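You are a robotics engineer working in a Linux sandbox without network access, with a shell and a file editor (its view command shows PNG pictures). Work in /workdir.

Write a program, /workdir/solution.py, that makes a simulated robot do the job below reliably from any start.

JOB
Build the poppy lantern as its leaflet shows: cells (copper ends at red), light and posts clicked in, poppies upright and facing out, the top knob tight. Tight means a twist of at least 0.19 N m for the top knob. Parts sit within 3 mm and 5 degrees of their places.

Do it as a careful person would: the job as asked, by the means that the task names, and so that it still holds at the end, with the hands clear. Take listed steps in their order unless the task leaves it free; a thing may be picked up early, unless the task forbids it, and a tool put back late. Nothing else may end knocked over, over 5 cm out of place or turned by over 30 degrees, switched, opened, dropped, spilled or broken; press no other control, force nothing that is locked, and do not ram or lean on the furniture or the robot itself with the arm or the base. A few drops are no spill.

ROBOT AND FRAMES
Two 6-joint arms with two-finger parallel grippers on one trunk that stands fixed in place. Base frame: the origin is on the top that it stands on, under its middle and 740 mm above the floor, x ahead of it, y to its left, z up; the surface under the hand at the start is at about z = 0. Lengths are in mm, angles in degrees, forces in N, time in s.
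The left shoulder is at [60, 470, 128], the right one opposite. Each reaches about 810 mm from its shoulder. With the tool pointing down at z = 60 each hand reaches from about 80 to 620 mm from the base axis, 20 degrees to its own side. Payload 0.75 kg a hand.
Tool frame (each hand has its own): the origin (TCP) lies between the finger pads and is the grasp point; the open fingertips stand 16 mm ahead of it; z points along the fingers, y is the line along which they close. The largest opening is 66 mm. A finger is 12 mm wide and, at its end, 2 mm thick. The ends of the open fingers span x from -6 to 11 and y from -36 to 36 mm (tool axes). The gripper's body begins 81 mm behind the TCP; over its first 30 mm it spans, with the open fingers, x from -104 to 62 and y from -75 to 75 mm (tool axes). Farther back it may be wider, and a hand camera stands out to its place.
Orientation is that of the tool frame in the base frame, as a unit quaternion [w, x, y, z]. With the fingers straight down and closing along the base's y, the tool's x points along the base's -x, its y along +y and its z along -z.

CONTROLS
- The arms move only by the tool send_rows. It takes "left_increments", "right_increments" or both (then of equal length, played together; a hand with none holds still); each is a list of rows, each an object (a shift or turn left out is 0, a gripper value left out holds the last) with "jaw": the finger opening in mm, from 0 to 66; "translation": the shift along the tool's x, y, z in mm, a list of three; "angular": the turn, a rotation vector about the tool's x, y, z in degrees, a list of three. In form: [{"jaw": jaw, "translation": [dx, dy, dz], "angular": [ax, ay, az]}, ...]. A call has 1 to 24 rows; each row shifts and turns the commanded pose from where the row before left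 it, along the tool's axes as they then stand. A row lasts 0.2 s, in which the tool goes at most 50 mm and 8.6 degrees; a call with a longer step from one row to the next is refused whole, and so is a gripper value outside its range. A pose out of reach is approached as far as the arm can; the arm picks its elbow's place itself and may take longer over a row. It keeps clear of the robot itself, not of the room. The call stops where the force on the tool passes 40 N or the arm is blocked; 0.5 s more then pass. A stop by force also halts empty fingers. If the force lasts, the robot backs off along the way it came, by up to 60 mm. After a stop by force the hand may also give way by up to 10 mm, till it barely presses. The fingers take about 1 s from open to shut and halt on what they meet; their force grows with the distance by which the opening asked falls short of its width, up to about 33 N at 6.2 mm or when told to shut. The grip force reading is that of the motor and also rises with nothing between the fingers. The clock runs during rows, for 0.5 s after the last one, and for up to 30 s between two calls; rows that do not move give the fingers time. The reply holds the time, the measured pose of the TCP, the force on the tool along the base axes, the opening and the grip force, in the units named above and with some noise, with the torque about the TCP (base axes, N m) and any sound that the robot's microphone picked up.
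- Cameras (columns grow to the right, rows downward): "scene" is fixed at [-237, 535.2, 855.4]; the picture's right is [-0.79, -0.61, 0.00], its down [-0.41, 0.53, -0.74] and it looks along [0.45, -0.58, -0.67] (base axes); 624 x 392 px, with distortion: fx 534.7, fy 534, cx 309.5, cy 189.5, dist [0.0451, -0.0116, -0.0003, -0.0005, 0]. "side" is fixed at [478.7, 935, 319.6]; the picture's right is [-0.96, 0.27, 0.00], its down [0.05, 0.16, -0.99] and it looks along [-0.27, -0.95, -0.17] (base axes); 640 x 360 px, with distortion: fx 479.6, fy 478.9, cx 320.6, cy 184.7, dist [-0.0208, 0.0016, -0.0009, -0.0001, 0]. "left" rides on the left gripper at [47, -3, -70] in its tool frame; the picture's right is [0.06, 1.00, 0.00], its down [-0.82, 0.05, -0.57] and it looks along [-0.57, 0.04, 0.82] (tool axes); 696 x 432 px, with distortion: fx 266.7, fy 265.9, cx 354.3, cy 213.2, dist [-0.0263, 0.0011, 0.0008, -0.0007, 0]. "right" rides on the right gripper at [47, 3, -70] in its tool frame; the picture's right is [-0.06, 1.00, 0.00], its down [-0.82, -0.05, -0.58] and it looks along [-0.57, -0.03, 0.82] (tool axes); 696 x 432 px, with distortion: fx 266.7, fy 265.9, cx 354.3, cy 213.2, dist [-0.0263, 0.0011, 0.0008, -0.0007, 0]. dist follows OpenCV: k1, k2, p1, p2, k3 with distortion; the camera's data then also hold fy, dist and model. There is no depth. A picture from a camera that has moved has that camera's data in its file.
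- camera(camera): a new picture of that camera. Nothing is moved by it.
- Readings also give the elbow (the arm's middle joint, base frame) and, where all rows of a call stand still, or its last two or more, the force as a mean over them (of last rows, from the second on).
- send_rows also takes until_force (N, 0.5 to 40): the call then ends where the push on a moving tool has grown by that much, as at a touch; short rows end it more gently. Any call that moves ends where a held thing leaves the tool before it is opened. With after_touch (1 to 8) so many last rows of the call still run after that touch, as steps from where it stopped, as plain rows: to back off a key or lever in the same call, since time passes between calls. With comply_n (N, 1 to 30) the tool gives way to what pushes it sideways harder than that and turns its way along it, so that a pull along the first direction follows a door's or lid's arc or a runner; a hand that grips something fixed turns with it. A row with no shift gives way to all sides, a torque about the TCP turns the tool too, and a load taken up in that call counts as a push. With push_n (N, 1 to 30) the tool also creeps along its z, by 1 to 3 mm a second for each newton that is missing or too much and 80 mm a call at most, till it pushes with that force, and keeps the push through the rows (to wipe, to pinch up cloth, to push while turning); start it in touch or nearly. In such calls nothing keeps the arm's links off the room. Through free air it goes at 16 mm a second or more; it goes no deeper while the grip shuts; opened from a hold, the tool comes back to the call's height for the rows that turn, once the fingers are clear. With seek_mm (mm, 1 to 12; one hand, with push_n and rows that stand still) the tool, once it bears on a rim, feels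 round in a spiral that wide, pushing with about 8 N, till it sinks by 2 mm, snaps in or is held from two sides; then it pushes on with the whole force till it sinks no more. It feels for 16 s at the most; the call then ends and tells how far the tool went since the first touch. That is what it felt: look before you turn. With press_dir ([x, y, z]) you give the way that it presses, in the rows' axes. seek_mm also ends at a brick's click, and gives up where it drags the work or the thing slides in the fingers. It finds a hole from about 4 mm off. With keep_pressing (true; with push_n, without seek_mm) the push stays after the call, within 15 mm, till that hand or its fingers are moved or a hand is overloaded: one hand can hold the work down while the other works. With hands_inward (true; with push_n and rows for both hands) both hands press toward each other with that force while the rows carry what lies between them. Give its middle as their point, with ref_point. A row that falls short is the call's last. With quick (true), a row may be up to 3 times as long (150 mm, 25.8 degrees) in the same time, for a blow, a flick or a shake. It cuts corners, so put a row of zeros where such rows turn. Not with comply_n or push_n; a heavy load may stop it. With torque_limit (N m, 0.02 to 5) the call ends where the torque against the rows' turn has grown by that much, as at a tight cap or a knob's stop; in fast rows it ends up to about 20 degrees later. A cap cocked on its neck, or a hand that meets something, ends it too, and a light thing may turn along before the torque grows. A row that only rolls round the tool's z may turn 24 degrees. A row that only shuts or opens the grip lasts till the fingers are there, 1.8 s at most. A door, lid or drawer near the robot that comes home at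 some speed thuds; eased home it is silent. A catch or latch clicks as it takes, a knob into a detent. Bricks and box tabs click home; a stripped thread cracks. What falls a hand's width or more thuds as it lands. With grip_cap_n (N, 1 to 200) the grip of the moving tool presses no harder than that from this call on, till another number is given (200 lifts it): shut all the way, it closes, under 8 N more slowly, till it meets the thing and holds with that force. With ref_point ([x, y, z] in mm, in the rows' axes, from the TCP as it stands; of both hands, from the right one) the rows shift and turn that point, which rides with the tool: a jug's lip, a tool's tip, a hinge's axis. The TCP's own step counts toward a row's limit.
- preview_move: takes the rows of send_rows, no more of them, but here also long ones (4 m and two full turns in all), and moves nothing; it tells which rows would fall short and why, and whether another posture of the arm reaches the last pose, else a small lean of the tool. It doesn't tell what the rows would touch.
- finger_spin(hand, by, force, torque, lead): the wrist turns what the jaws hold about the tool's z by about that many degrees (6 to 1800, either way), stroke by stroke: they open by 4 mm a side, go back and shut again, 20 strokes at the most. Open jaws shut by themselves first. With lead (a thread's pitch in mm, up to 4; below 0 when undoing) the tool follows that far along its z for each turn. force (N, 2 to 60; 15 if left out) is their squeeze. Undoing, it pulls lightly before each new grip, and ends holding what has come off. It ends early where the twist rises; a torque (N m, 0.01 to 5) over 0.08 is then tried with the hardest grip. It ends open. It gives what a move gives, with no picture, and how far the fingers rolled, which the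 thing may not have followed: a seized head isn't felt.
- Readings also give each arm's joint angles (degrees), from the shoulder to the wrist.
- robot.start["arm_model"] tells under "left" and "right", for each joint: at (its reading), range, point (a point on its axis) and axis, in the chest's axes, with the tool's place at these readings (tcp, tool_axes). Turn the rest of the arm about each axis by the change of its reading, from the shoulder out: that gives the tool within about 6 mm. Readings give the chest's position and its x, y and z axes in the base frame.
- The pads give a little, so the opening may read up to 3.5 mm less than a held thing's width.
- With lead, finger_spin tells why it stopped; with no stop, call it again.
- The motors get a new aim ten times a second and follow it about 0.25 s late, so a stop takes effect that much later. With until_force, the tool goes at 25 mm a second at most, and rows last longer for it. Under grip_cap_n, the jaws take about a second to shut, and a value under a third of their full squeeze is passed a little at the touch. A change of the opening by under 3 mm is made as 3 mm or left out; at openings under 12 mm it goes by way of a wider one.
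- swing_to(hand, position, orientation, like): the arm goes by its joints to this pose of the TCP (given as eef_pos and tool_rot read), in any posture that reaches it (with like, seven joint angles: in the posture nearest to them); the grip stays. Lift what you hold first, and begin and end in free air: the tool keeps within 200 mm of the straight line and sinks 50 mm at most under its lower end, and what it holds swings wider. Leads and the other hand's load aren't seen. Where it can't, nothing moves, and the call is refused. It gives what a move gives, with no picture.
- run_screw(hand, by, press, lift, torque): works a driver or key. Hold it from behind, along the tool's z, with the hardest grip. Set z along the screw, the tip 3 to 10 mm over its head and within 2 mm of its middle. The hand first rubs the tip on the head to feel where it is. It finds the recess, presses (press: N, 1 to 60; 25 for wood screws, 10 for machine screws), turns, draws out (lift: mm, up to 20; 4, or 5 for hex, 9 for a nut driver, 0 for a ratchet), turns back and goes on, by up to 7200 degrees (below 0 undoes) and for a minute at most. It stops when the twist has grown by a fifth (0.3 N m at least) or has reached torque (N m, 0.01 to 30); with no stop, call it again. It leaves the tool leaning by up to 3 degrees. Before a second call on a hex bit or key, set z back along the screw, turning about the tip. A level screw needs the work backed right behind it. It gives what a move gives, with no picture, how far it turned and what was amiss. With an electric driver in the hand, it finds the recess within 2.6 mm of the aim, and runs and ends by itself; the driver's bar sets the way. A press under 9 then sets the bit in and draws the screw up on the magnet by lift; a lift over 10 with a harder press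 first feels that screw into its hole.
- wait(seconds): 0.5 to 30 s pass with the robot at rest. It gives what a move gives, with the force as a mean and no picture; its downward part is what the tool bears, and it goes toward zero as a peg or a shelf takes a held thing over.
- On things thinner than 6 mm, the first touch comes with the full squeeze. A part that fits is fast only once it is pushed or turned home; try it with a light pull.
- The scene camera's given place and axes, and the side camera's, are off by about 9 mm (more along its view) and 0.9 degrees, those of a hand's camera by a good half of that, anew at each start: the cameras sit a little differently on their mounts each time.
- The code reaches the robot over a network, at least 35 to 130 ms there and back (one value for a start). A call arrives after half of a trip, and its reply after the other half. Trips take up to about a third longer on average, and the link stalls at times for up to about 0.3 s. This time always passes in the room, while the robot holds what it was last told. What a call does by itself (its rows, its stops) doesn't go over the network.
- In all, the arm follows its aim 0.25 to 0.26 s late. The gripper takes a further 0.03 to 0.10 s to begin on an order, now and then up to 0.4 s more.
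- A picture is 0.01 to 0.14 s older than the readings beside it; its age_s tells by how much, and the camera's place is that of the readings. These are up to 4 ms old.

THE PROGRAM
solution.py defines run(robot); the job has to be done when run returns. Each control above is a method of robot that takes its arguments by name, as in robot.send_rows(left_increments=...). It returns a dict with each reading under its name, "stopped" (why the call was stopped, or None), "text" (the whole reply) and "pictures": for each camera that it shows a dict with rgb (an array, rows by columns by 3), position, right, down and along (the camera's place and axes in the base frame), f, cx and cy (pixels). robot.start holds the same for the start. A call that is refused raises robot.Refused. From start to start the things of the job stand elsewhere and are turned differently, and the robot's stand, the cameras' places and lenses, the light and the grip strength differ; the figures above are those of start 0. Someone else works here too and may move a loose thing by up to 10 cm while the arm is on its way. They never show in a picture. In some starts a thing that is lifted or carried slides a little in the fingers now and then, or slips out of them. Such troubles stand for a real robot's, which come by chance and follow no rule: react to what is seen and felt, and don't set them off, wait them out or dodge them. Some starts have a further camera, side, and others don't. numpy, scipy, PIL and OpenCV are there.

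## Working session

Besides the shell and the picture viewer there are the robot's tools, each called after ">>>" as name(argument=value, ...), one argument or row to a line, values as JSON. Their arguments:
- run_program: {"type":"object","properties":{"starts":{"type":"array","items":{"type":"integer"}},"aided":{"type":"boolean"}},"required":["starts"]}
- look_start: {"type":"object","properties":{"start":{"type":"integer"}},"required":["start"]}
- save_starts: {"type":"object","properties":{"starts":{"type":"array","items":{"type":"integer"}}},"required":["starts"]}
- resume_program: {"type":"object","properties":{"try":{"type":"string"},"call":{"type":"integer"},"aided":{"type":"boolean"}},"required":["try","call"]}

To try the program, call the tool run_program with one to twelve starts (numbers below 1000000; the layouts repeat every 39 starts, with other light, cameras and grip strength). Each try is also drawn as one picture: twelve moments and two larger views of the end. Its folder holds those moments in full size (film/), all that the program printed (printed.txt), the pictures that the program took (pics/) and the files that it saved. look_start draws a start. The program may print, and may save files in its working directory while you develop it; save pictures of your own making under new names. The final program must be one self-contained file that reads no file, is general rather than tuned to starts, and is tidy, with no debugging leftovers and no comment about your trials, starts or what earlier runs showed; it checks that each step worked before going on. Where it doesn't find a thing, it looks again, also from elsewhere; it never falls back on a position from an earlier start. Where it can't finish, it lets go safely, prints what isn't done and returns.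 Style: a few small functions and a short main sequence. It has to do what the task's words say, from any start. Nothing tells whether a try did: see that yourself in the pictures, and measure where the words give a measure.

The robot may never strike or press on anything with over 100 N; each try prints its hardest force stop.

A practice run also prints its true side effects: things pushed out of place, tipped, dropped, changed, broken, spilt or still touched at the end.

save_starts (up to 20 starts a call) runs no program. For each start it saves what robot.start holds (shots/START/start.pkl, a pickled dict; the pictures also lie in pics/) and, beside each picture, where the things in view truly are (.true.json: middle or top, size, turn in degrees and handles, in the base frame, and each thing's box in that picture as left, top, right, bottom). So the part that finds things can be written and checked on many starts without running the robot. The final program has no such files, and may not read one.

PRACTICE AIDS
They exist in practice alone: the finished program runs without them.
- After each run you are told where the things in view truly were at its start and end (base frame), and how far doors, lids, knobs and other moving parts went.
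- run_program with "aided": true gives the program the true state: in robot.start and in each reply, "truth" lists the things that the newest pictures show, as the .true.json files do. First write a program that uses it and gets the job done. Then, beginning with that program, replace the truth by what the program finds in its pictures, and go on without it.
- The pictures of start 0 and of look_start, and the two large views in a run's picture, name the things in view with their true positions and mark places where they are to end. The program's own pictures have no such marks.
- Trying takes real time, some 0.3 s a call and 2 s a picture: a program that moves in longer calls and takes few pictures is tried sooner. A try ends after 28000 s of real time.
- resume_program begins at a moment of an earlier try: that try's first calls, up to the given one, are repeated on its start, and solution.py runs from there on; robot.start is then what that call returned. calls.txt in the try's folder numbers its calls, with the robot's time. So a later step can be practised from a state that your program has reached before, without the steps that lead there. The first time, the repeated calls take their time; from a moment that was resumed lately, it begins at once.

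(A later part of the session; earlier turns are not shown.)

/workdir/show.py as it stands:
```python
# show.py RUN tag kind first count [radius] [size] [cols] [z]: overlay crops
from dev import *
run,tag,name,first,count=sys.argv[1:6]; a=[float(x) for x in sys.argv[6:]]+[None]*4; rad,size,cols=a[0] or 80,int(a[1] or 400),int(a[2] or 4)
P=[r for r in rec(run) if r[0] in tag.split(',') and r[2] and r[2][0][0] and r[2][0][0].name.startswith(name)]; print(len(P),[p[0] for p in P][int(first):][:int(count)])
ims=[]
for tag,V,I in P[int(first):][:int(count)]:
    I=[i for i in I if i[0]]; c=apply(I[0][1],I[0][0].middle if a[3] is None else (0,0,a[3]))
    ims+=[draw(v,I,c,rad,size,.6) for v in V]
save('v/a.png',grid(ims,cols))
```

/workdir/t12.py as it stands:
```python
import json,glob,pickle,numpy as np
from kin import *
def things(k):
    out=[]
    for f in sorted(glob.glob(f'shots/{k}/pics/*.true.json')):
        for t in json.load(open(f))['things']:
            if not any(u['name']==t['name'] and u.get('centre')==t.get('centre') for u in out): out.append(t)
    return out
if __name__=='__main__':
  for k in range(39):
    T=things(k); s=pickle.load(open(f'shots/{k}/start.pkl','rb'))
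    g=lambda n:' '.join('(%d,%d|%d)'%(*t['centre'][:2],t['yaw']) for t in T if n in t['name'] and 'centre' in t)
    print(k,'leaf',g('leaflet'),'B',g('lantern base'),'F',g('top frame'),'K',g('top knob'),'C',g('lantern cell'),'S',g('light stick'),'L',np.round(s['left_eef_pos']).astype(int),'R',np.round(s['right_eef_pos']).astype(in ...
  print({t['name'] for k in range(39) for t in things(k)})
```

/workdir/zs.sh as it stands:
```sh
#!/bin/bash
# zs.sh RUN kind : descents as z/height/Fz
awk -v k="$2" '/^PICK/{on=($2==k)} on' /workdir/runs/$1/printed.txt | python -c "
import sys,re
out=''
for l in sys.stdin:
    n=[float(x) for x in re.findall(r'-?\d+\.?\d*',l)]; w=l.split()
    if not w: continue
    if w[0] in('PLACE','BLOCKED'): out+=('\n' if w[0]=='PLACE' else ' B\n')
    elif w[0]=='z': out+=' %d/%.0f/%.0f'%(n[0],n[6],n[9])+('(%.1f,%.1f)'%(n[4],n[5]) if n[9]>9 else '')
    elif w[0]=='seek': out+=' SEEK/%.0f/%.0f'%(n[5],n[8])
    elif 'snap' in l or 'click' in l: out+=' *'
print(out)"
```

```bash
cd /workdir && ./pr.sh 019_start3 019_start13 | cut -c1-260; cat dev.py; cat t37.py; cat t38.py
```

```text
== 019_start3 <TRUTH moved motor driver [276. 365. 22.] -> [276. 245. 22.] tilt 0 call 41>
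66 cell R0 c76 f75 c74 g74 >2 b71 f68 g70 * @-0 P71
98 cell R22 c68 f68 c68 g64 >0 b71 f82 g64 * @-3 P63
132 light R32 l67 l65 g44(1,45) S66(3,1) >59 b74 g68(0,9) * seek-1 @-1 P69
164 post R0 s71 p66 p66 g70 >1 b76 g73 * seek-2 @-3 P73
196 post R0 s70 p67 p68 g66 >0 b71 g72 * seek-1 @-1 P73
227 post R0 s74 p67 p68 <TRUTH moved parts stand [244. -317. 10.] -> [236. -319. 10.] tilt 0 call 237> g69 >0 b71 g72 * seek-3 @-3 P74
256 post R0 s76 p68 p69 g70 >0 b70 g73 * seek0 @0 P73
289 pane R3 r61(3,1) W61(3,1) p73 p69 g70 >0 b71 f27 g71(6,0) @-1 P71
333 pane R2 r63 p62 W64 p61 g72 >0 b69 f44 g75 @-0 P71
379 pane R3 r69 p66 p67 g66(3,1) >1 b61 W62 f28 g68(3,1) @-3 P73
426 pane R15 r72(3,0) p67(4,1) p60 g52 S53(4,1) >15 b64 f28 g56 S57(3,1) @1 P77
468 top R0 t65 t61 g64 >0 b73 g63 @-2 P68
503 roof R0 r71 r68 g64 >1 b73 g56 S56 @-2 P63
541 knob R0 k66(1,11) k64 g52(3,1) S42(7,9) >0 b74 g55 S54 <KNOB on at call 565> <CALL 568 finger_spin None 521.0 8> <CALL 571 finger_spin None 730.0 5> @1 P55
== 019_start13
69 cell R8 c72 f60 c70 g72 >0 b72 f68 g69 * @-1 P71
101 cell R21 c72 f68 c70 g70 >1 b73 f86 g72 * @-1 P64
131 light R46 l71 l69 g69 >44 b72 g69 * seek-1 @-1 P68
163 post R0 s73 p69 p68 g67 >0 b72 g65 * seek-1 @-1 P68
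195 post R0 s76 p69 p69 g71 >0 b68 g70 * @-3 P65
223 post R0 s77 p69 p70 g72 >0 b74 g69 * @-3 P68
256 post R0 s78 p66 p69 g72 >0 b70 g72 * @-3 P72
285 pane L2 r63(3,0) p71 p67 g71(4,1) >1 b75 f28 g68 @-4 P76
332 pane L2 r67 p74 p72 g72(3,1) >2 b65 f21 g50 S53(5,1) <BLOCKED> b66 f20 g48 S54(3,4) <BLOCKED> b64(3,1) f24 g56 S60(5,4) <BLOCKED> <TRUTH moved lantern base [156. -38. 21.] -> [156. -26. 21.] tilt 0 call 417> <TRUTH moved poppy pane [120. -10. 74.] -> [119.
# dev helpers: import the modules of src/ as one namespace
import glob,pickle,time,sys
log=lambda *a: None
keep=checkpoint=log
exec(''.join(open(f).read() for f in sorted(glob.glob('/workdir/src/[a-w]_*.py'))))
np.set_printoptions(suppress=True,linewidth=200,precision=2)
from geo import gam,save,grid
from t12 import things as true_things
class Rb:
    def __init__(s,start): s.start=start
def run15(k):
    st,log=pickle.load(open(f'runs/015_start{k}/log.pkl','rb')); arms={h:Arm(Rb(st),h) for h in('right','left')}
    V=[]
    for tag,h,p,r,tr in log:
        v=View(arms[h],p); v.tag=tag; V.append(v)
    T={}
    for l in [st['truth']]+[l[4] for l in log]:
        for t in l or []:
            if 'centre' in t:
                g=T.setdefault(t['name'],[]); g[:]=[u for u in g if norm(np.subtract(u['centre'],t['centre']))>12]+[t]
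    return arms,V,T
S15=[1,3,8,11,13,16,17,20,22,24,26,27]
def draw(v,items,c=None,rad=None,out=400,g=.7,things=()):
    """overlay of (kind,T) items; crop about the world point c"""
    if c is None: s=out/696; p=np.array([347.5,215.5]); W,H=out,int(432*s)
    else:
        C=apply(inv(v.T),c); p=v.pixels(C)[0]; s=out/(2*rad*v.focus[0]/max(C[2],20)); W=H=out
    im=gam(cv2.warpAffine(v.rgb,np.array([[-s,0,W/2+s*p[0]],[0,-s,H/2+s*p[1]]]),(W,H),flags=cv2.INTER_CUBIC),g)
    for n,(kind,T) in enumerate(items):
        oth=[Thing(a,b) for a,b in items if b is not T]+list(things)
        for q in v.outline(kind,T,oth)[0]: cv2.circle(im,tuple(((np.array([W,H])/2-s*(q-p))*16).astype(int).tolist()),12,[(0,255,0),(0,255,255),(255,255,0),(255,0,255)][n%4],-1,cv2.LINE_AA,4)
    return im
def from_truth(T):
    out=[]
    for name,L in T.items():
        for t in L:
            name=t['name']; c=np.array(t['centre'],float); Y=turn('z',t['yaw']); P=shift(*c)@Y
            if name=='lantern base': out.append(Thing(BASE,P@shift(z=-c[2])))
            elif name=='top frame': out.append(Thing(FRAME,P@shift(z=-24)))
            elif name=='lantern roof': out.append(Thing(ROOF,P@shift(z=-c[2])))
            elif name=='top knob': out.append(Thing(KNOB,P@shift(z=-15)))
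            elif name=='grooved post': out.append(Thing(POST,P@shift(z=-46)))
            elif name=='poppy pane': out.append(Thing(PANE,P@turn('z',-90)@shift(z=-46)))
            elif name=='lantern cell': out.append(Thing(CELL,P))
            elif name=='light stick': out.append(Thing(STICK,P@turn('y',t['tilt'])@shift(z=-24)))
    ps=[t for t in out if t.kind is POST]
    if len(ps)==4:
        c=np.mean([t.T[:3,3] for t in ps],0); d=max(ps,key=lambda t:t.T[1,3]).T[:3,3]-c
        out.append(Thing(STAND,shift(c[0],c[1])@turn('z',heading(d)-90)))
    ps=[t for t in out if t.kind is PANE]
    if len(ps)==4:
        c=np.mean([t.T[:3,3] for t in ps],0); out.append(Thing(RACK,shift(c[0],c[1])@turn('z',heading(ps[0].T[:3,0]))))
    return out
def cal15(k):
    arms,V,T=run15(k); x=pickle.load(open('v/cal15.pkl','rb'))[k]
    for h,y in(('right',x[:12]),('left',x[12:24])): arms[h].offsets=y[:6]; arms[h].mount=MOUNT[h]@twist(y[6:])
    for v in V: v.place()
    return arms,V,from_truth(T)
KINDS={k.name:k for k in (BASE,CELL,STICK,POST,PANE,FRAME,ROOF,KNOB,STAND,RACK)}
class _A: pass
def mk(v):
    w=View.__new__(View); w.rgb=cv2.imdecode(v[0],1); w.arm=_A(); w.arm.hand,w.T,w.tool,w.focus,w.centre,w.dist,wd,w.arm.wood,w.arm.mount=v[1:]; w.fingers=hand_kind(round(wd)); w.width=wd; return w
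def rec(name):
    return [(tag,[mk(v) for v in V],[(KINDS.get(n),T) for n,T in I]) for tag,V,I in pickle.load(open(f'runs/{name}/rec.pkl','rb'))]
from dev import *
def gather(kind,runs,tags,most=3):
    D=[]
    for run in runs:
        P=[r for r in rec(run) if r[0] in tags and r[2][0][0] is kind]
        D+=[[V,[Thing(k,T) for k,T in I[1:] if k],I[0][1]] for tag,V,I in P[:most]]
    return D
def tune(make,p,data,steps=(1,.6,.6,.3,.3),slack=.3):
    def score(p,refit=False):
        K=make(p); s=0
        for d in data:
            f=Fit(K,d[2],(1,1,1,1,1,2),d[0],d[1],(3,2.),slack); s+=f.score
            if refit: d[2]=f.T
        return s/len(data)
    p=np.array(p,float); best=score(p,True); print(p,best)
    for st in steps:
        for i in range(len(p)):
            for d in (st,-st):
                q=p.copy(); q[i]+=d
                try: s=score(q)
                except Exception: continue
                if s>best: p,best=q,s; break
        best=score(p,True)
    print(p,best,flush=True); return make(p)
runs=['019_start3','019_start4','019_start6','018_start3']
if __name__=='__main__':
  if sys.argv[1]=='roof':
    D=gather(ROOF,runs,('pick','grip'))
    K=tune(lambda p:Kind('roof',[np.vstack([slab(p[0],0,p[1]),[(0,0,p[2])]]),lathe((p[3],10),(p[3],p[4]))],openings([ring(p[5],p[4],12)])),[61,5,26,14,35,3],D)
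  if sys.argv[1]=='frame':
    D=gather(FRAME,runs,('pick','grip'))
    K=tune(lambda p:Kind('f',[slab(p[0],0,p[1]),lathe((p[2],6),(p[2],p[3])),lathe((p[4],23),(p[4],p[5]),sides=12)],openings(fourfold(ring(p[6],p[1],12),46,46)+fourfold(square(p[7],p[1]),p[8],p[8]))),[56.1,6.8,10.3,24,2.8,48,4.3,16.7,21.5],D)
  if sys.argv[1]=='knob':
    D=gather(KNOB,runs[:2],('pick','grip'),6)
    K=tune(lambda p:Kind('k',[lathe((p[0],0),(p[2],p[1]),(p[2],p[3]),(p[4],p[5]),(p[6],p[7]),(.5,p[8]),sides=8)]),[12,12,13,18,10.3,23.5,5.5,28,30],D)
  save(f'v/{sys.argv[1]}.png',grid([draw(v,[(K,d[2])],apply(d[2],K.middle),K.half[0]*1.3+8,330,.55,d[1]) for d in D[:5] for v in d[0]][:8],4))
from dev import *
for run in sys.argv[1:]:
    s={}
    for tag,V,I in rec(run):
        if tag!='grip': continue
        K,T=I[0]; G=inv(V[-1].tool)@T
        if K is PANE: ax=G[:3,0]*np.sign(G[1,0]); y=-(ax@(np.array([3,0,10])-G[:3,3]))/ax[1]; e=(y,57*ax[0],57*ax[2])
        else:
            ax=G[:3,0 if K is CELL else 2]; p=G[:3,3]+ax*(ax@(np.array([3,0,8])-G[:3,3])); e=(p[1],57*ax[1],min(57*G[1,0],57*G[1,1],key=abs) if K is POST else 0)
        s.setdefault((K.name,V[-1].arm.hand[0]),[]).append('%.1f/%.1f'%e[:2]+('/%.1f'%e[2] if e[2] else '')+'w'*(len(V)>1))
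    print(run)
    for k,v in s.items(): print('  ',*k,' '.join(v[:8]))
```

```bash
cd /workdir && ls runs | tail -20; ls runs/019_start3; for k in grooved post pane top roof; do ./zs.sh 019_start3 $k | cut -c1-400; done; ./zs.sh 019_start4 roof | cut -c1-400
```

```text
015_start22
015_start24
015_start26
015_start27
015_start3
015_start8
016_start0
016_start1
017_start13
017_start3
018_start13
018_start3
019_start13
019_start3
019_start4
019_start6
020_start3
021_start3
022_start3
023_start3
calls.txt
film
film.png
pics
printed.txt
rec.pkl
solution.py
states.pkl


 11/12/5 8/11/9(0.1,0.4) 5/11/16(0.3,1.5) * SEEK/-2/6
 11/12/8 8/12/16(-0.1,1.1) * SEEK/-1/0
 11/12/4 8/10/6 5/10/13(-0.8,0.5) * SEEK/-3/4
 11/12/8 8/12/16(0.3,1.0) * SEEK/0/8

 101/101/6 98/98/4 95/95/5 92/93/5 89/89/6 86/86/5 76/76/6 66/66/5 56/57/6 46/46/6 36/35/4 26/26/5 16/16/5 6/6/6 3/3/5 0/2/14(-0.8,0.4)
 101/102/6 98/99/5 95/95/6 92/93/5 89/90/6 86/87/4 76/77/5 66/67/5 56/56/4 46/46/4 36/37/5 26/27/4 16/16/4 6/7/4 3/4/6 0/2/8 -2/1/13(-0.2,0.9)
 101/101/6 98/98/5 95/95/5 92/92/6 89/88/5 86/86/5 76/77/6 66/67/5 56/57/5 46/46/4 36/36/5 26/27/6 16/17/6 6/7/5 3/4/6 0/-0/6 -2/-1/14(-0.6,-0.4)
 101/100/6 98/97/6 95/94/5 92/91/5 89/89/6 86/86/4 76/76/5 66/66/5 56/57/5 46/47/6 36/39/6 26/29/8 16/20/6 6/9/7 3/6/7 0/3/7 -2/3/14(-1.4,0.7)

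 7/8/6 4/5/4 1/2/5 -1/-0/11(-0.1,0.3)

 40/41/5 37/39/4 34/36/5 31/33/5 28/29/6 25/26/4 15/16/4 5/7/4 2/3/3 0/-0/4 -3/-1/13(-0.6,0.7)

 40/41/4 37/39/5 34/36/5 31/31/4 28/29/5 25/26/4 15/24/19(0.2,0.7) B
 40/41/5 37/36/5 34/33/4 31/31/4 28/29/4 25/25/3 15/24/18(0.9,2.0) B
 40/41/4 37/38/4 34/34/4 31/32/5 28/28/5 25/26/4 15/24/20(-0.6,0.6) B
 40/38/2 37/38/4 34/35/5 31/31/5 28/27/4 25/25/7 15/25/18(-0.2,1.7) B
 40/41/4 37/37/5 34/34/5 31/31/5 28/29/4 25/25/5 15/24/15(-0.2,1.6) 5/22/28(0.9,3.1) B

 40/40/4 37/36/3 34/35/4 31/31/4 28/27/4 25/24/3 15/24/18(0.4,2.5) B
 40/40/5 37/36/4 34/34/5 31/31/5 28/27/6 25/25/8 15/25/15(-0.0,1.7) 5/25/29(0.9,3.3) B
 40/39/5 37/37/5 34/33/5 31/32/5 28/28/5 25/25/8 15/25/18(0.1,1.5) B
 40/41/4 37/38/5 34/34/5 31/31/5 28/29/4 25/25/4 15/25/20(0.6,2.1) B
 40/40/5 37/37/4 34/34/6 31/30/4 28/27/4 25/25/5 15/25/18(-0.0,1.7) B

 40/39/4 37/38/4 34/34/5 31/31/4 28/28/5 25/26/5 15/24/16(0.1,2.4) 5/24/28(0.2,2.8) B
 40/41/4 37/37/5 34/34/4 31/32/5 28/29/4 25/24/4 15/24/18(0.4,1.6) B
 40/40/4 37/36/4 34/33/4 31/30/6 28/28/3 25/25/5 15/24/16(0.4,1.9) 5/24/28(1.6,3.6) B
 40/40/4 37/38/5 34/34/4 31/32/4 28/28/5 25/25/6 15/16/5 5/5/5 2/2/5 0/1/12(-1.3,-0.1)
```

```bash
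cd /workdir && ./zs.sh 019_start13 pane | cut -c1-300 | head -14; ./zs.sh 019_start6 pane | cut -c1-300| head -8; ./zs.sh 019_start6 roof | cut -c1-300 | head -8;  ./zs.sh 019_start6 cell | cut -c1-300;  ./zs.sh 019_start6 light | cut -c1-300; ./zs.sh 019_start6 post | cut -c1-300; ./zs.sh 019_start4 post | cut -c1-300;  ./zs.sh 019_start4 light | cut -c1-300; ./zs.sh 019_start4 cell | cut -c1-300; ./pr.sh 019_start4 019_start6 | cut -c1-200
```

```text
 101/101/5 98/97/6 95/95/6 92/89/6 89/87/6 86/82/6 76/72/4 66/58/5 56/50/4 46/42/4 36/32/4 26/23/5 16/16/5 6/7/6 3/5/5 0/1/5 -2/-1/5 -5/-2/12(0.5,-1.9)
 101/101/6 98/95/7 B
 101/103/5 98/98/5 95/94/6 92/91/7 89/89/5 86/86/6 76/76/5 66/71/10(2.5,-1.9) 56/61/13(2.2,-3.3) 46/54/16(2.2,-4.0) B
 101/101/6 98/97/5 95/94/6 92/92/4 89/89/6 86/87/5 76/78/10(1.4,-1.6) 66/71/14(1.1,-2.0) 56/66/14(2.2,-3.0) 46/59/16(2.5,-4.3) 36/47/14(3.4,-4.1) 26/33/10(4.8,-3.1) 16/23/10(4.7,-4.0) 6/12/7 3/9/9 0/6/7 -2/4/10(4.5,-4.5) -5/4/13(4.0,-5.6) B
 101/104/14(1.0,-0.6) B
 101/104/13(1.7,-1.4) 98/103/16(3.1,-1.9) B

 101/105/11(-0.2,-0.2) 98/104/13(1.7,-1.2) 95/102/14(4.2,-1.6) B
 101/101/6 98/101/8 95/100/11(1.2,-1.0) 92/100/12(1.6,-1.7) 89/99/14(3.5,-1.9) B

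 13/13/5 10/13/8 7/13/10(0.9,-1.4) 4/12/15(1.9,-2.2) B


 101/102/6 98/98/6 95/95/2 92/91/6 89/87/6 86/84/5 76/72/5 66/61/5 56/50/4 46/40/5 36/32/3 26/23/4 16/16/5 6/8/6 3/5/5 0/2/6 -2/1/12(0.2,-0.7)
 101/102/5 98/98/4 95/94/5 92/92/6 89/88/5 86/84/5 76/73/5 66/65/5 56/55/5 46/47/5 36/36/5 26/27/4 16/17/6 6/7/5 3/4/6 0/1/4 -2/0/11(-0.6,-0.6) -5/0/17(-0.6,-0.6)
 101/101/6 B
 101/101/6 B
 101/100/6 98/97/7 B
 101/100/6 98/97/7 95/91/7 92/87/7 89/83/7 86/78/7 76/65/6 66/53/4 56/43/5 46/33/4 36/25/3 26/16/3 16/7/2 6/1/7 3/1/9 0/1/12(0.1,-1.4) -2/1/13(0.1,-1.4)
 101/100/4 98/98/5 95/96/4 92/92/6 89/90/4 86/87/5 76/77/6 66/68/5 56/57/5 46/47/5 36/38/4 26/27/6 16/17/5 6/8/5 3/4/5 0/1/6 -2/1/11(0.6,0.6) -5/1/15(0.6,1.8)

 40/40/5 37/36/6 34/32/4 31/30/4 28/26/5 25/25/12(-0.8,0.6) 15/24/18(-0.2,1.9) B
 40/41/5 37/37/4 34/34/5 31/31/5 28/29/4 25/25/4 15/24/17(-0.1,1.2) B

 40/40/5 37/38/4 34/35/5 31/32/4 28/28/4 25/25/5 15/25/18(-0.3,1.7) B
 40/39/5 37/37/5 34/35/6 31/30/5 28/27/4 25/24/7 15/24/17(-0.5,1.1) B
 40/40/4 37/37/4 34/33/5 31/30/5 28/27/5 25/24/10(-0.9,0.4) 15/24/17(-0.7,0.9) B
 40/39/5 37/36/4 34/34/5 31/29/4 28/27/5 25/24/7 15/24/18(-0.0,1.7) B

 11/12/4 8/9/4 5/6/6 2/5/8 0/4/10(0.5,0.6) * -3/0/10(0.4,0.8)
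 11/12/4 8/9/5 5/6/4 2/5/7 0/3/6 -3/2/9(0.2,0.4) * -6/-1/11(0.5,0.4)

 11/13/5 8/13/6 5/13/10(-0.6,0.8) 2/13/12(-0.3,0.9) SEEK/10/7 * SEEK/-1/0

 11/13/5 8/10/9 5/10/15(-0.1,1.2) * SEEK/-3/8
 11/12/4 8/8/6 5/5/5 2/3/5 0/0/9 -3/0/13(-0.1,0.5) -6/0/16(0.4,1.9) * -9/-1/18(0.1,1.0)
 11/12/4 8/9/4 5/5/5 2/3/5 0/1/5 -3/0/14(0.3,0.9) -6/0/15(0.2,0.9) -9/0/18(0.4,1.7) * -12/-1/18(0.5,1.4)
 11/13/5 8/10/6 5/6/5 2/4/5 0/3/13(0.3,0.5) -3/3/14(0.6,1.4) * -6/1/16(-0.0,1.7)

 11/12/6 8/9/5 5/6/4 2/4/5 0/1/9(0.0,0.5) -3/1/12(0.0,0.3) -6/1/16(0.1,0.8) * -9/-0/16(0.1,1.8)
 11/12/4 8/12/14(0.9,0.0) * SEEK/-1/2
 11/12/11(-0.1,0.7) * SEEK/-0/4
 11/13/9(0.1,0.3) 8/13/9(0.1,1.1) 5/13/14(0.3,1.2) * SEEK/-0/5

 11/11/6 8/8/8 5/8/9 2/5/11(-0.5,-0.0) 0/4/13(-0.4,-0.1) -3/4/14(-0.1,0.3) * -6/-0/16(0.4,0.2)

 11/12/5 8/8/5 5/7/6 2/6/8 0/4/12(1.0,0.9) -3/3/14(1.3,1.0) * -6/1/16(1.2,0.9)
 11/11/4 8/8/3 5/6/6 2/4/8 0/3/11(0.2,0.6) * -3/-0/11(0.3,0.6)
== 019_start4 <TRUTH moved motor driver [326. 365. 22.] -> [326. 245. 22.] tilt 0 call 41>
66 cell R0 c71 f75 c70 g41 S43(8,1) >0 b65 f78 g53 S54 * @1 P64
97 cell R18 c75 f71 c69 g69 >12 b67 f53 g74 * @-3 P69
131 light R16 l75 l74 g72 >75 b63 g68 * @-5 P71
164 post R0 s71 p69 p70 g71 >0 b68 g74 * @-1 P72
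202 post R0 s72 p69 p68 g70 >1 b69 g71 * seek-1 @-1 P72
235 post R0 s76 p68 p71 g68 >0 b67 g73 * seek-0 @-0 P73
268 post R0 s76 p70 p71 g72 >0 b69 g72 * seek-0 @-1 P73
303 pane R3 r71 p70(4,0) p62 g73(4,0) >0 b68 f28 g75 @-1 P75
342 pane R2 r57(3,1) W60(6,1) p75(3,1) p64 <TRUTH moved panel rack [220. 36. 10.] -> [214. 30. 10.] tilt 0 call 355> g73(3,0) >0 b69 f54 g73 @2 P73
384 pane R3 r68(3,0) p72(3,1) p68 g70 >1 b67 f28 g67 @2 P77
431 pane R2 r74 p72(4,1) p71 g65(3,2) >2 b67 f25 g55 S66 <BLOCKED> b64 f43 g64 @-2 P78
486 top R0 t68 t65 g66 >0 b60 W60 g60 S60 @-2 P64
519 roof R0 r72 r68 g65 >0 b56 W62 g55 S54 <BLOCKED> b67 g56 S56 <BLOCKED> b73 g56 S56 <BLOCKED> b67 g57 S57 <BLOCKED> b64 g52 S50 <BLOCKED> <Setback: the roof does not go in.> b32 W36(14,1) s36 W36 r
848 knob L14~ k59(2,7) W59(2,8) k47 <Setback: the knob is not where it was.> b67 s76 r73
874 knob R14~ k66 k62 g61 >14~ @-1 P68
893 knob R0 k70 k67 g56 S56 >1 b61 W65(18,1) g54 S53 <KNOB on at call 914> <CALL 917 finger_spin the grip shut on nothing thud 170.0 2> <TRUTH moved top knob [438. 26. 39.] -> [305. 57. 13.] tilt 90 c
== 019_start6
67 cell R11 c74 f52 c71 g72 >0 b72 f78 g70 * @-2 P69
99 cell R22 c73 f52 c71 g69 >0 b73 f56 g69 * @-3 P70
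129 light R28 l69 l67 g69 >60 b68 g61 seek10 * seek-1 @-2 P67
165 post R0 s70(3,1) p72 p71 g68 >1 b72 g71 * seek-3 @-4 P74
194 post R0 s76 p67 p68 g69 >0 b72 g71 * @-4 P73
224 post R0 s77 p68 p68 g68 >0 b72 g68 * @-4 P71
258 post R0 s77 p73 p71 <TRUTH moved parts stand [241. -228. 10.] -> [233. -232. 10.] tilt 0 call 269> g70 >1 b70 g70 * @-0 P74
290 pane L3 r72 p77 p73 g73 >0 b74 f27 g75 @0 P75
341 pane L2 r70 p78 p72 g74 >0 b71 f28 g74 @-3 P72
383 pane L3 r64 p72(4,1) p70 g74 >0 b67 f49 g76 <BLOCKED> b69 f49 g75 <BLOCKED> b71 f55 g77(3,1) <BLOCKED> b69 f53 g76 @0 P76
465 pane R30 r74 p69(4,1) p64 g54 S54(4,2) >30 b73 f28 g60 @-0 P77
508 top R0 t70 t66 g67 >0 b71 g64 @-1 P68
534 roof R0 r74 r71 g65 >1 b75 g49 S49 b73 g45 S46 b77 g55 S55 <BLOCKED> b74 g32(3,2) S53(3,8) <BLOCKED> b71 g45 S45 <Setback: the roof does not go in.> <TRUTH moved motor driver [276. 385. 22.] -> [2
```

```bash
cd /workdir && python t38.py 019_start3 019_start13 019_start4 019_start6; sed -n 1,200p runs/019_start13/printed.txt | grep -n "" | sed -n 1,5p; awk '/^PICK pane/{c++} c==2' runs/019_start13/printed.txt | head -60 | cut -c1-170
```

```text
019_start3
   cell r 0.5/0.3 0.3/0.5w 0.4/0.0 0.5/-0.1w
   light stick r 0.4/-0.1 0.5/-0.0w
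   post r 0.5/1.1/-0.3 0.5/1.0/-0.2w 0.5/0.4/-0.0 0.4/0.5/-0.2w 0.5/0.4/-0.3 0.4/0.4/-0.5w 0.4/0.1/-0.2 0.4/0.1/-0.1w
   pane r 0.6/0.1/0.2 0.7/0.0/0.2w 0.5/0.0/0.0 0.7/0.2/0.1w 0.9/0.1/-0.6 0.3/0.0/-0.1w -2.1/-0.1/-0.6 -1.6/-0.4/-1.4w
   top frame r 0.5/-0.0 0.6/0.1w
   roof r 0.8/0.4 0.6/-0.2w
   knob r 0.6/0.6 0.8/1.0w
019_start13
   cell r -0.5/0.1 -0.4/-0.3w -0.5/0.3 -0.5/0.2w
   light stick r -0.5/-0.9 -0.5/-0.8w
   post r -0.5/0.6/0.1 -0.7/0.5/-0.4w -0.6/-0.7/-0.3 -0.7/-0.8/-0.1w -0.6/-0.1/-0.1 -0.3/-0.0/0.2w -0.6/-0.5/-0.0 -0.3/-0.4/0.5w
   pane l 1.6/-0.1/-0.6 1.1/0.0/0.4w -2.9/-0.5/-1.6 -2.1/0.2/-2.4w -2.6/-0.2/-2.3w -2.6/-0.2/-2.4w -5.6/-0.6/-2.5w -5.9/-0.8/-2.6w
019_start4
   cell r -2.0/-0.4 -0.5/-2.4w 0.3/0.5 0.4/0.2w
   light stick r 0.4/0.9 0.1/0.5w
   post r 0.4/0.1/0.1 0.5/0.1/0.1w 0.4/0.9/0.2 -0.0/0.7/-0.3w 0.4/-0.3/-0.2 0.2/-0.3/-0.3w 0.4/0.1/0.2 0.2/0.1/0.1w
   pane r 1.1/0.1/-0.4 0.6/0.2/0.1w 0.7/-0.0/0.5 0.5/0.1/0.2w -2.0/0.2/-1.7 -1.9/0.2/-1.7w -1.8/0.2/-1.7 -1.7/0.4/-1.7w
   top frame r 0.4/0.0 -0.1/-0.1w
   roof r 0.8/0.3 -0.1/-0.4w 0.1/-0.4w -0.0/-0.4w -0.4/-0.5w -0.3/-0.3w 0.0/0.0w 0.2/-0.1w
   knob r 0.5/0.2 0.5/0.6 0.2/0.1w
019_start6
   cell r 0.7/0.4 0.6/0.4w 0.7/-0.1 0.7/0.5w
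   light stick r 0.7/0.7 0.8/0.1w
   post r 0.8/0.9/0.1 0.8/0.9/-0.1w 0.7/0.8/-0.2 0.8/0.6/0.1w 0.6/0.5/0.4 0.2/0.1/0.4w 0.8/1.2/-0.2 0.4/0.5/-0.7w
   pane l -0.1/-0.4/0.4 -0.2/-0.1/0.0w -0.2/-0.3/0.2 -0.2/-0.5/0.1w -0.3/-0.4/-0.2 0.0/-0.3/0.0w -0.0/-0.4/-0.0w -0.1/-0.3/0.0w
   pane r -2.3/-0.5/-0.2 -1.8/-0.6/-0.3w
   top frame r 0.7/-0.3 -0.2/-0.6w
   roof r 1.2/0.6 1.8/0.6w 2.3/0.5w 1.1/0.4w 1.3/0.0w 1.1/0.1w 1.0/0.7w 0.9/0.6w
1: seat post stand 0.65 509.66
2: seat post stand 0.62 530.23
3: seat post stand 0.63 538.77
4: seat post stand 0.66 500.28
5: seat pane rack 0.74 317.48
PICK pane left lean 2.41 True call 332
 locate rack 0.67 548.99 [2.17 -0.12 -0.11 0.31 0.2 -0.3 ]
 locate pane 0.74 117.8 [-1.48 0.22 0.57 0.05 1.93 0.09]
 settle [-1.15 -0.11 0.5 ] [-0.12 0. -0.12 -0.14 0.3 -0.14]
 settle [-0.28 -0.83 0.07] [-0.04 0.15 -0.19 -0.12 0.11 -0.07]
 locate pane 0.72 240.57 [-0.14 0.23 0.21 0.13 0.07 0.11]
 down [0.13 -0.27 -0.06] [1.1 -0.09 1.21] F [1.2 -0.4 4.8] w 17.0 0.1
 shut [0.11 -0.43 -0.07] [1.4 -0.01 0.82] F [0.9 -1.8 7.4] w 2.1 32.8
 up [0.29 -0.37 0.38] [0.89 3.14 0.14] F [0.3 -1.4 -7.5] w 2.1 32.8
 grip 0.72 74.37 [-2.7 0. -1.24 -1.15 -1.2 -0.58]
PLACE lean 2.33 True call 344
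 locate base 0.65 215.86 [0.49 0.55 -0.13 -0.33 0.08 0.02]
 anchor right 0.7 44.22 [-0.47 0.11 0.13 -0.06 -0.1 0.15]
 anchor left 0.63 182.36 [0.6 -0.1 0.28 -0.07 0.19 -0.14]
 facing 0.21
 grip 0.5 182.4 [1.48 -0.65 2.34 -0.04 -0.89 0.57]
 slid? 0.53 190.14 [1.14 -4.64 3.1 1.47 -0.92 0.24]
 settle [-1.42 -1.22 -2.14] [-0.06 0.9 -1.05 -0.25 0.72 -0.28]
 settle [-0.8 0.21 0.35] [0.03 0.28 -0.51 -0.2 0.51 -0.03]
 settle [0.6 -0.58 -0.02] [0.06 -0.15 0.25 -0.02 -0.35 0.2 ]
 settle [-0.12 -1.68 3.52] [-0.04 -0.13 -0.46 -0.05 0.07 -0.08]
 settle [-0.4 0.49 -1.81] [0.01 0.4 -0.29 -0.07 0.36 -0.01]
 settle [-0.24 0.8 0.06] [-0. -0.03 0.04 0. 0.13 -0.15]
 settle [1.19 0.28 1.29] [0.22 -0.17 0.03 -0.13 -0.03 0.45]
 settle [-0.18 0.22 -0.58] [0.07 -0.14 0.35 -0.14 -0.24 0.19]
 z 101.5 [0.22 -0.06 0.09] [-0.03 -0.74 101.41] F [2.1 -5.4 5.7] w 2.1 33.0
 z 98.5 [0.52 0.09 0.02] [0.53 -0.49 95.03] F [2.1 -9.8 6.6] w 2.1 33.0
BLOCKED
 locate base 0.66 316.6 [0.15 0.09 0.07 -0.24 0.34 -0.15]
 anchor right 0.71 85.0 [-0.59 0.09 -0.12 -0.1 -0.1 0.03]
 anchor left 0.63 225.92 [0.53 -0.1 0.17 -0.02 0.16 -0.02]
 facing 0.2
 grip 0.48 187.08 [1.13 0.2 -0.24 0.03 0.4 0.03]
 slid? 0.54 203.3 [0.61 -2.7 2.16 4.36 0.3 -0.65]
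 settle [-0.99 -0.96 -1.9 ] [0.11 0.77 -0.85 -0.43 0.64 -0.07]
 settle [-1.09 -1.08 -1.03] [-0.09 0.4 -0.44 -0.11 0.24 0.12]
 settle [-0.29 -0.18 -0.12] [0.03 0.27 -0.41 -0.12 0.35 0.13]
 z 101.5 [-0.21 -0.26 0.21] [1.51 -0.01 102.69] F [1.3 -2.3 5. ] w 2.1 33.1
 z 98.5 [-0.14 -0.4 0.16] [1.78 -0.22 97.52] F [1.3 -4.4 5.3] w 2.1 32.8
 z 95.5 [-0.13 -0.4 0.26] [2.73 -0.44 93.81] F [1.4 -6.5 6. ] w 2.1 33.3
 z 92.5 [-0.13 -0.4 0.24] [2.71 -0.69 91.21] F [2. -7.7 6.6] w 2.1 32.9
 z 89.5 [-0.14 -0.4 0.32] [2.4 -0.65 88.91] F [2. -7.4 5. ] w 2.1 32.7
 z 86.5 [-0.13 -0.4 0.18] [2.77 -1. 85.9 ] F [2.4 -7.4 5.8] w 2.1 33.1
 z 76.5 [-0.2 -0.25 0.18] [2.76 -1.61 76.35] F [2.4 -7.5 5.2] w 2.1 33.3
 z 66.5 [-0.35 -0.32 0.11] [2.5 -1.91 70.53] F [1.6 -5.4 9.5] w 2.1 33.0
 z 56.5 [-0.72 -0.31 0.1 ] [2.17 -3.26 61.04] F [3.8 -10.4 12.9] w 2.1 32.5
 z 46.5 [-1.27 -0.48 0.11] [2.25 -4.05 53.76] F [3.3 -13.4 15.6] w 2.1 33.2
BLOCKED
 locate base 0.64 294.58 [3.08 1.2 0.15 0.07 -0.11 1.46]
 anchor right 0.71 105.77 [-0.46 -0.07 -0.24 -0.15 -0.07 0.03]
 anchor left 0.63 185.28 [0.59 0.15 0.1 -0.02 0.18 -0.02]
 facing 0.24
 grip 0.56 230.96 [-1.51 -0.78 1.1 3.36 0.13 -0.14]
 slid? 0.6 231.56 [1.21 4.9 1.57 3.52 0.17 -0.23]
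 settle [-1.28 -1.06 -0.28] [0.08 0.57 -0.85 -0.43 0.66 0.12]
 settle [-0.55 -0.66 -1.33] [0.05 0.37 -0.34 -0.22 0.22 -0.01]
 settle [0.32 0.41 -1.14] [-0.04 0.09 0.07 0.16 0.01 -0.21]
 settle [-0.33 0.41 0.03] [-0. 0.04 -0.08 -0.04 0.17 0.19]
 z 101.5 [-0.13 -0.05 0.15] [0.3 -0.47 101.45] F [0.3 -2.8 5.7] w 2.1 33.3
 z 98.5 [0.08 -0.11 0.23] [1.26 0.02 96.9 ] F [0.3 -5.1 5.2] w 2.1 33.8
```

```bash
cd /workdir && python show.py 019_start4 pick,grip cell 0 3 45 380 3; awk '/^PICK cell/{c++} c==1' runs/019_start4/printed.txt | head -34 | cut -c1-170
```

```text
6 ['pick', 'grip', 'grip']
PICK cell right lean 0.28 True call 66
 locate cell 0.71 84.44 [0.16 -0.51 0.36 0.02 -1.54 0.21]
 facing 0.75
 settle [0.1 -0.67 -0.01] [-0.29 -0.02 0.04 0.31 0.11 -0.57]
 locate cell 0.7 142.07 [-0.35 0.11 -0.22 -0. -0.58 0.14]
 down [-0.27 0.24 -0.26] [-0.18 1.9 -0.75] F [1.3 0.8 5.1] w 24.8 0.0
 shut [-0.25 0. -0.39] [-0.46 2.07 -0.96] F [1.9 2. 8.4] w 12.8 23.8
 up [-0.34 0.2 -0.14] [-1.81 0.12 -0.39] F [-0.1 0.5 -9.1] w 12.8 24.1
 grip 0.41 74.55 [-0.33 0.6 -0.85 -0. 2.7 -1.06]
 slid? 0.43 74.31 [-0.34 -0.89 -7.87 -0. 0.89 -0.42]
PLACE lean 0.32 True call 76
 locate base 0.65 554.36 [0.31 0.08 0.33 0.12 0.13 0.08]
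 anchor left 0.63 393.36 [0.17 0.38 -0.18 0.06 0.22 0.08]
 anchor right 0.69 163.17 [-0.1 -0.38 0.3 -0.18 0. -0.09]
 facing 0.78
 grip 0.53 101.38 [0.68 -1.52 0.32 -0.01 -0.74 2.01]
 slid? 0.54 101.73 [0.68 -1.93 -0.2 -0. 0.98 0.9 ]
 settle [0.08 0.15 1.3 ] [-0.11 -0.22 0.04 0.24 -0.03 0.03]
 settle [0.22 -1.45 0.41] [-0.07 -0.24 0.27 -0.11 -0.04 -0.17]
 settle [0.01 -0.33 0.11] [-0.03 -0.08 0.1 0.01 -0.06 -0.02]
 z 11.5 [0.12 0.01 0. ] [0. 0.23 11.99] F [1.6 1.5 4.8] w 12.8 23.8
 z 8.5 [0.2 -0.07 -0.01] [-0.28 0. 8.49] F [2.2 1.7 4.8] w 12.8 23.9
 z 5.5 [0.28 -0.15 -0.02] [-0.46 0.59 6.99] F [1.8 2. 5.7] w 12.8 23.8
 z 2.5 [0.44 -0.15 -0.19] [0.55 0.67 5.59] F [1.2 1.7 8.4] w 12.8 23.8
 z -0.5 [0.44 -0.15 -0.19] [0.96 0.86 4.49] F [0.6 -0.2 12.2] w 12.8 23.9
 z -3.5 [0.54 -0.39 0.05] [1.28 1.03 2.67] F [0.4 0.2 14.2] w 12.8 23.7
 CALL 92 send_rows None snap
 z -6.5 [0.7 -0.39 0.04] [1.19 0.93 1.48] F [-0.1 -1.6 16.2] w 12.9 23.7
 open [0.62 -0.47 0.12] [1.38 0.72 1.37] F [1.4 1.2 0.5] w 24.8 0.1
 placed 0.64 130.63 [-0.61 0.31 0.18 0.25 3.67 -1.78]
```

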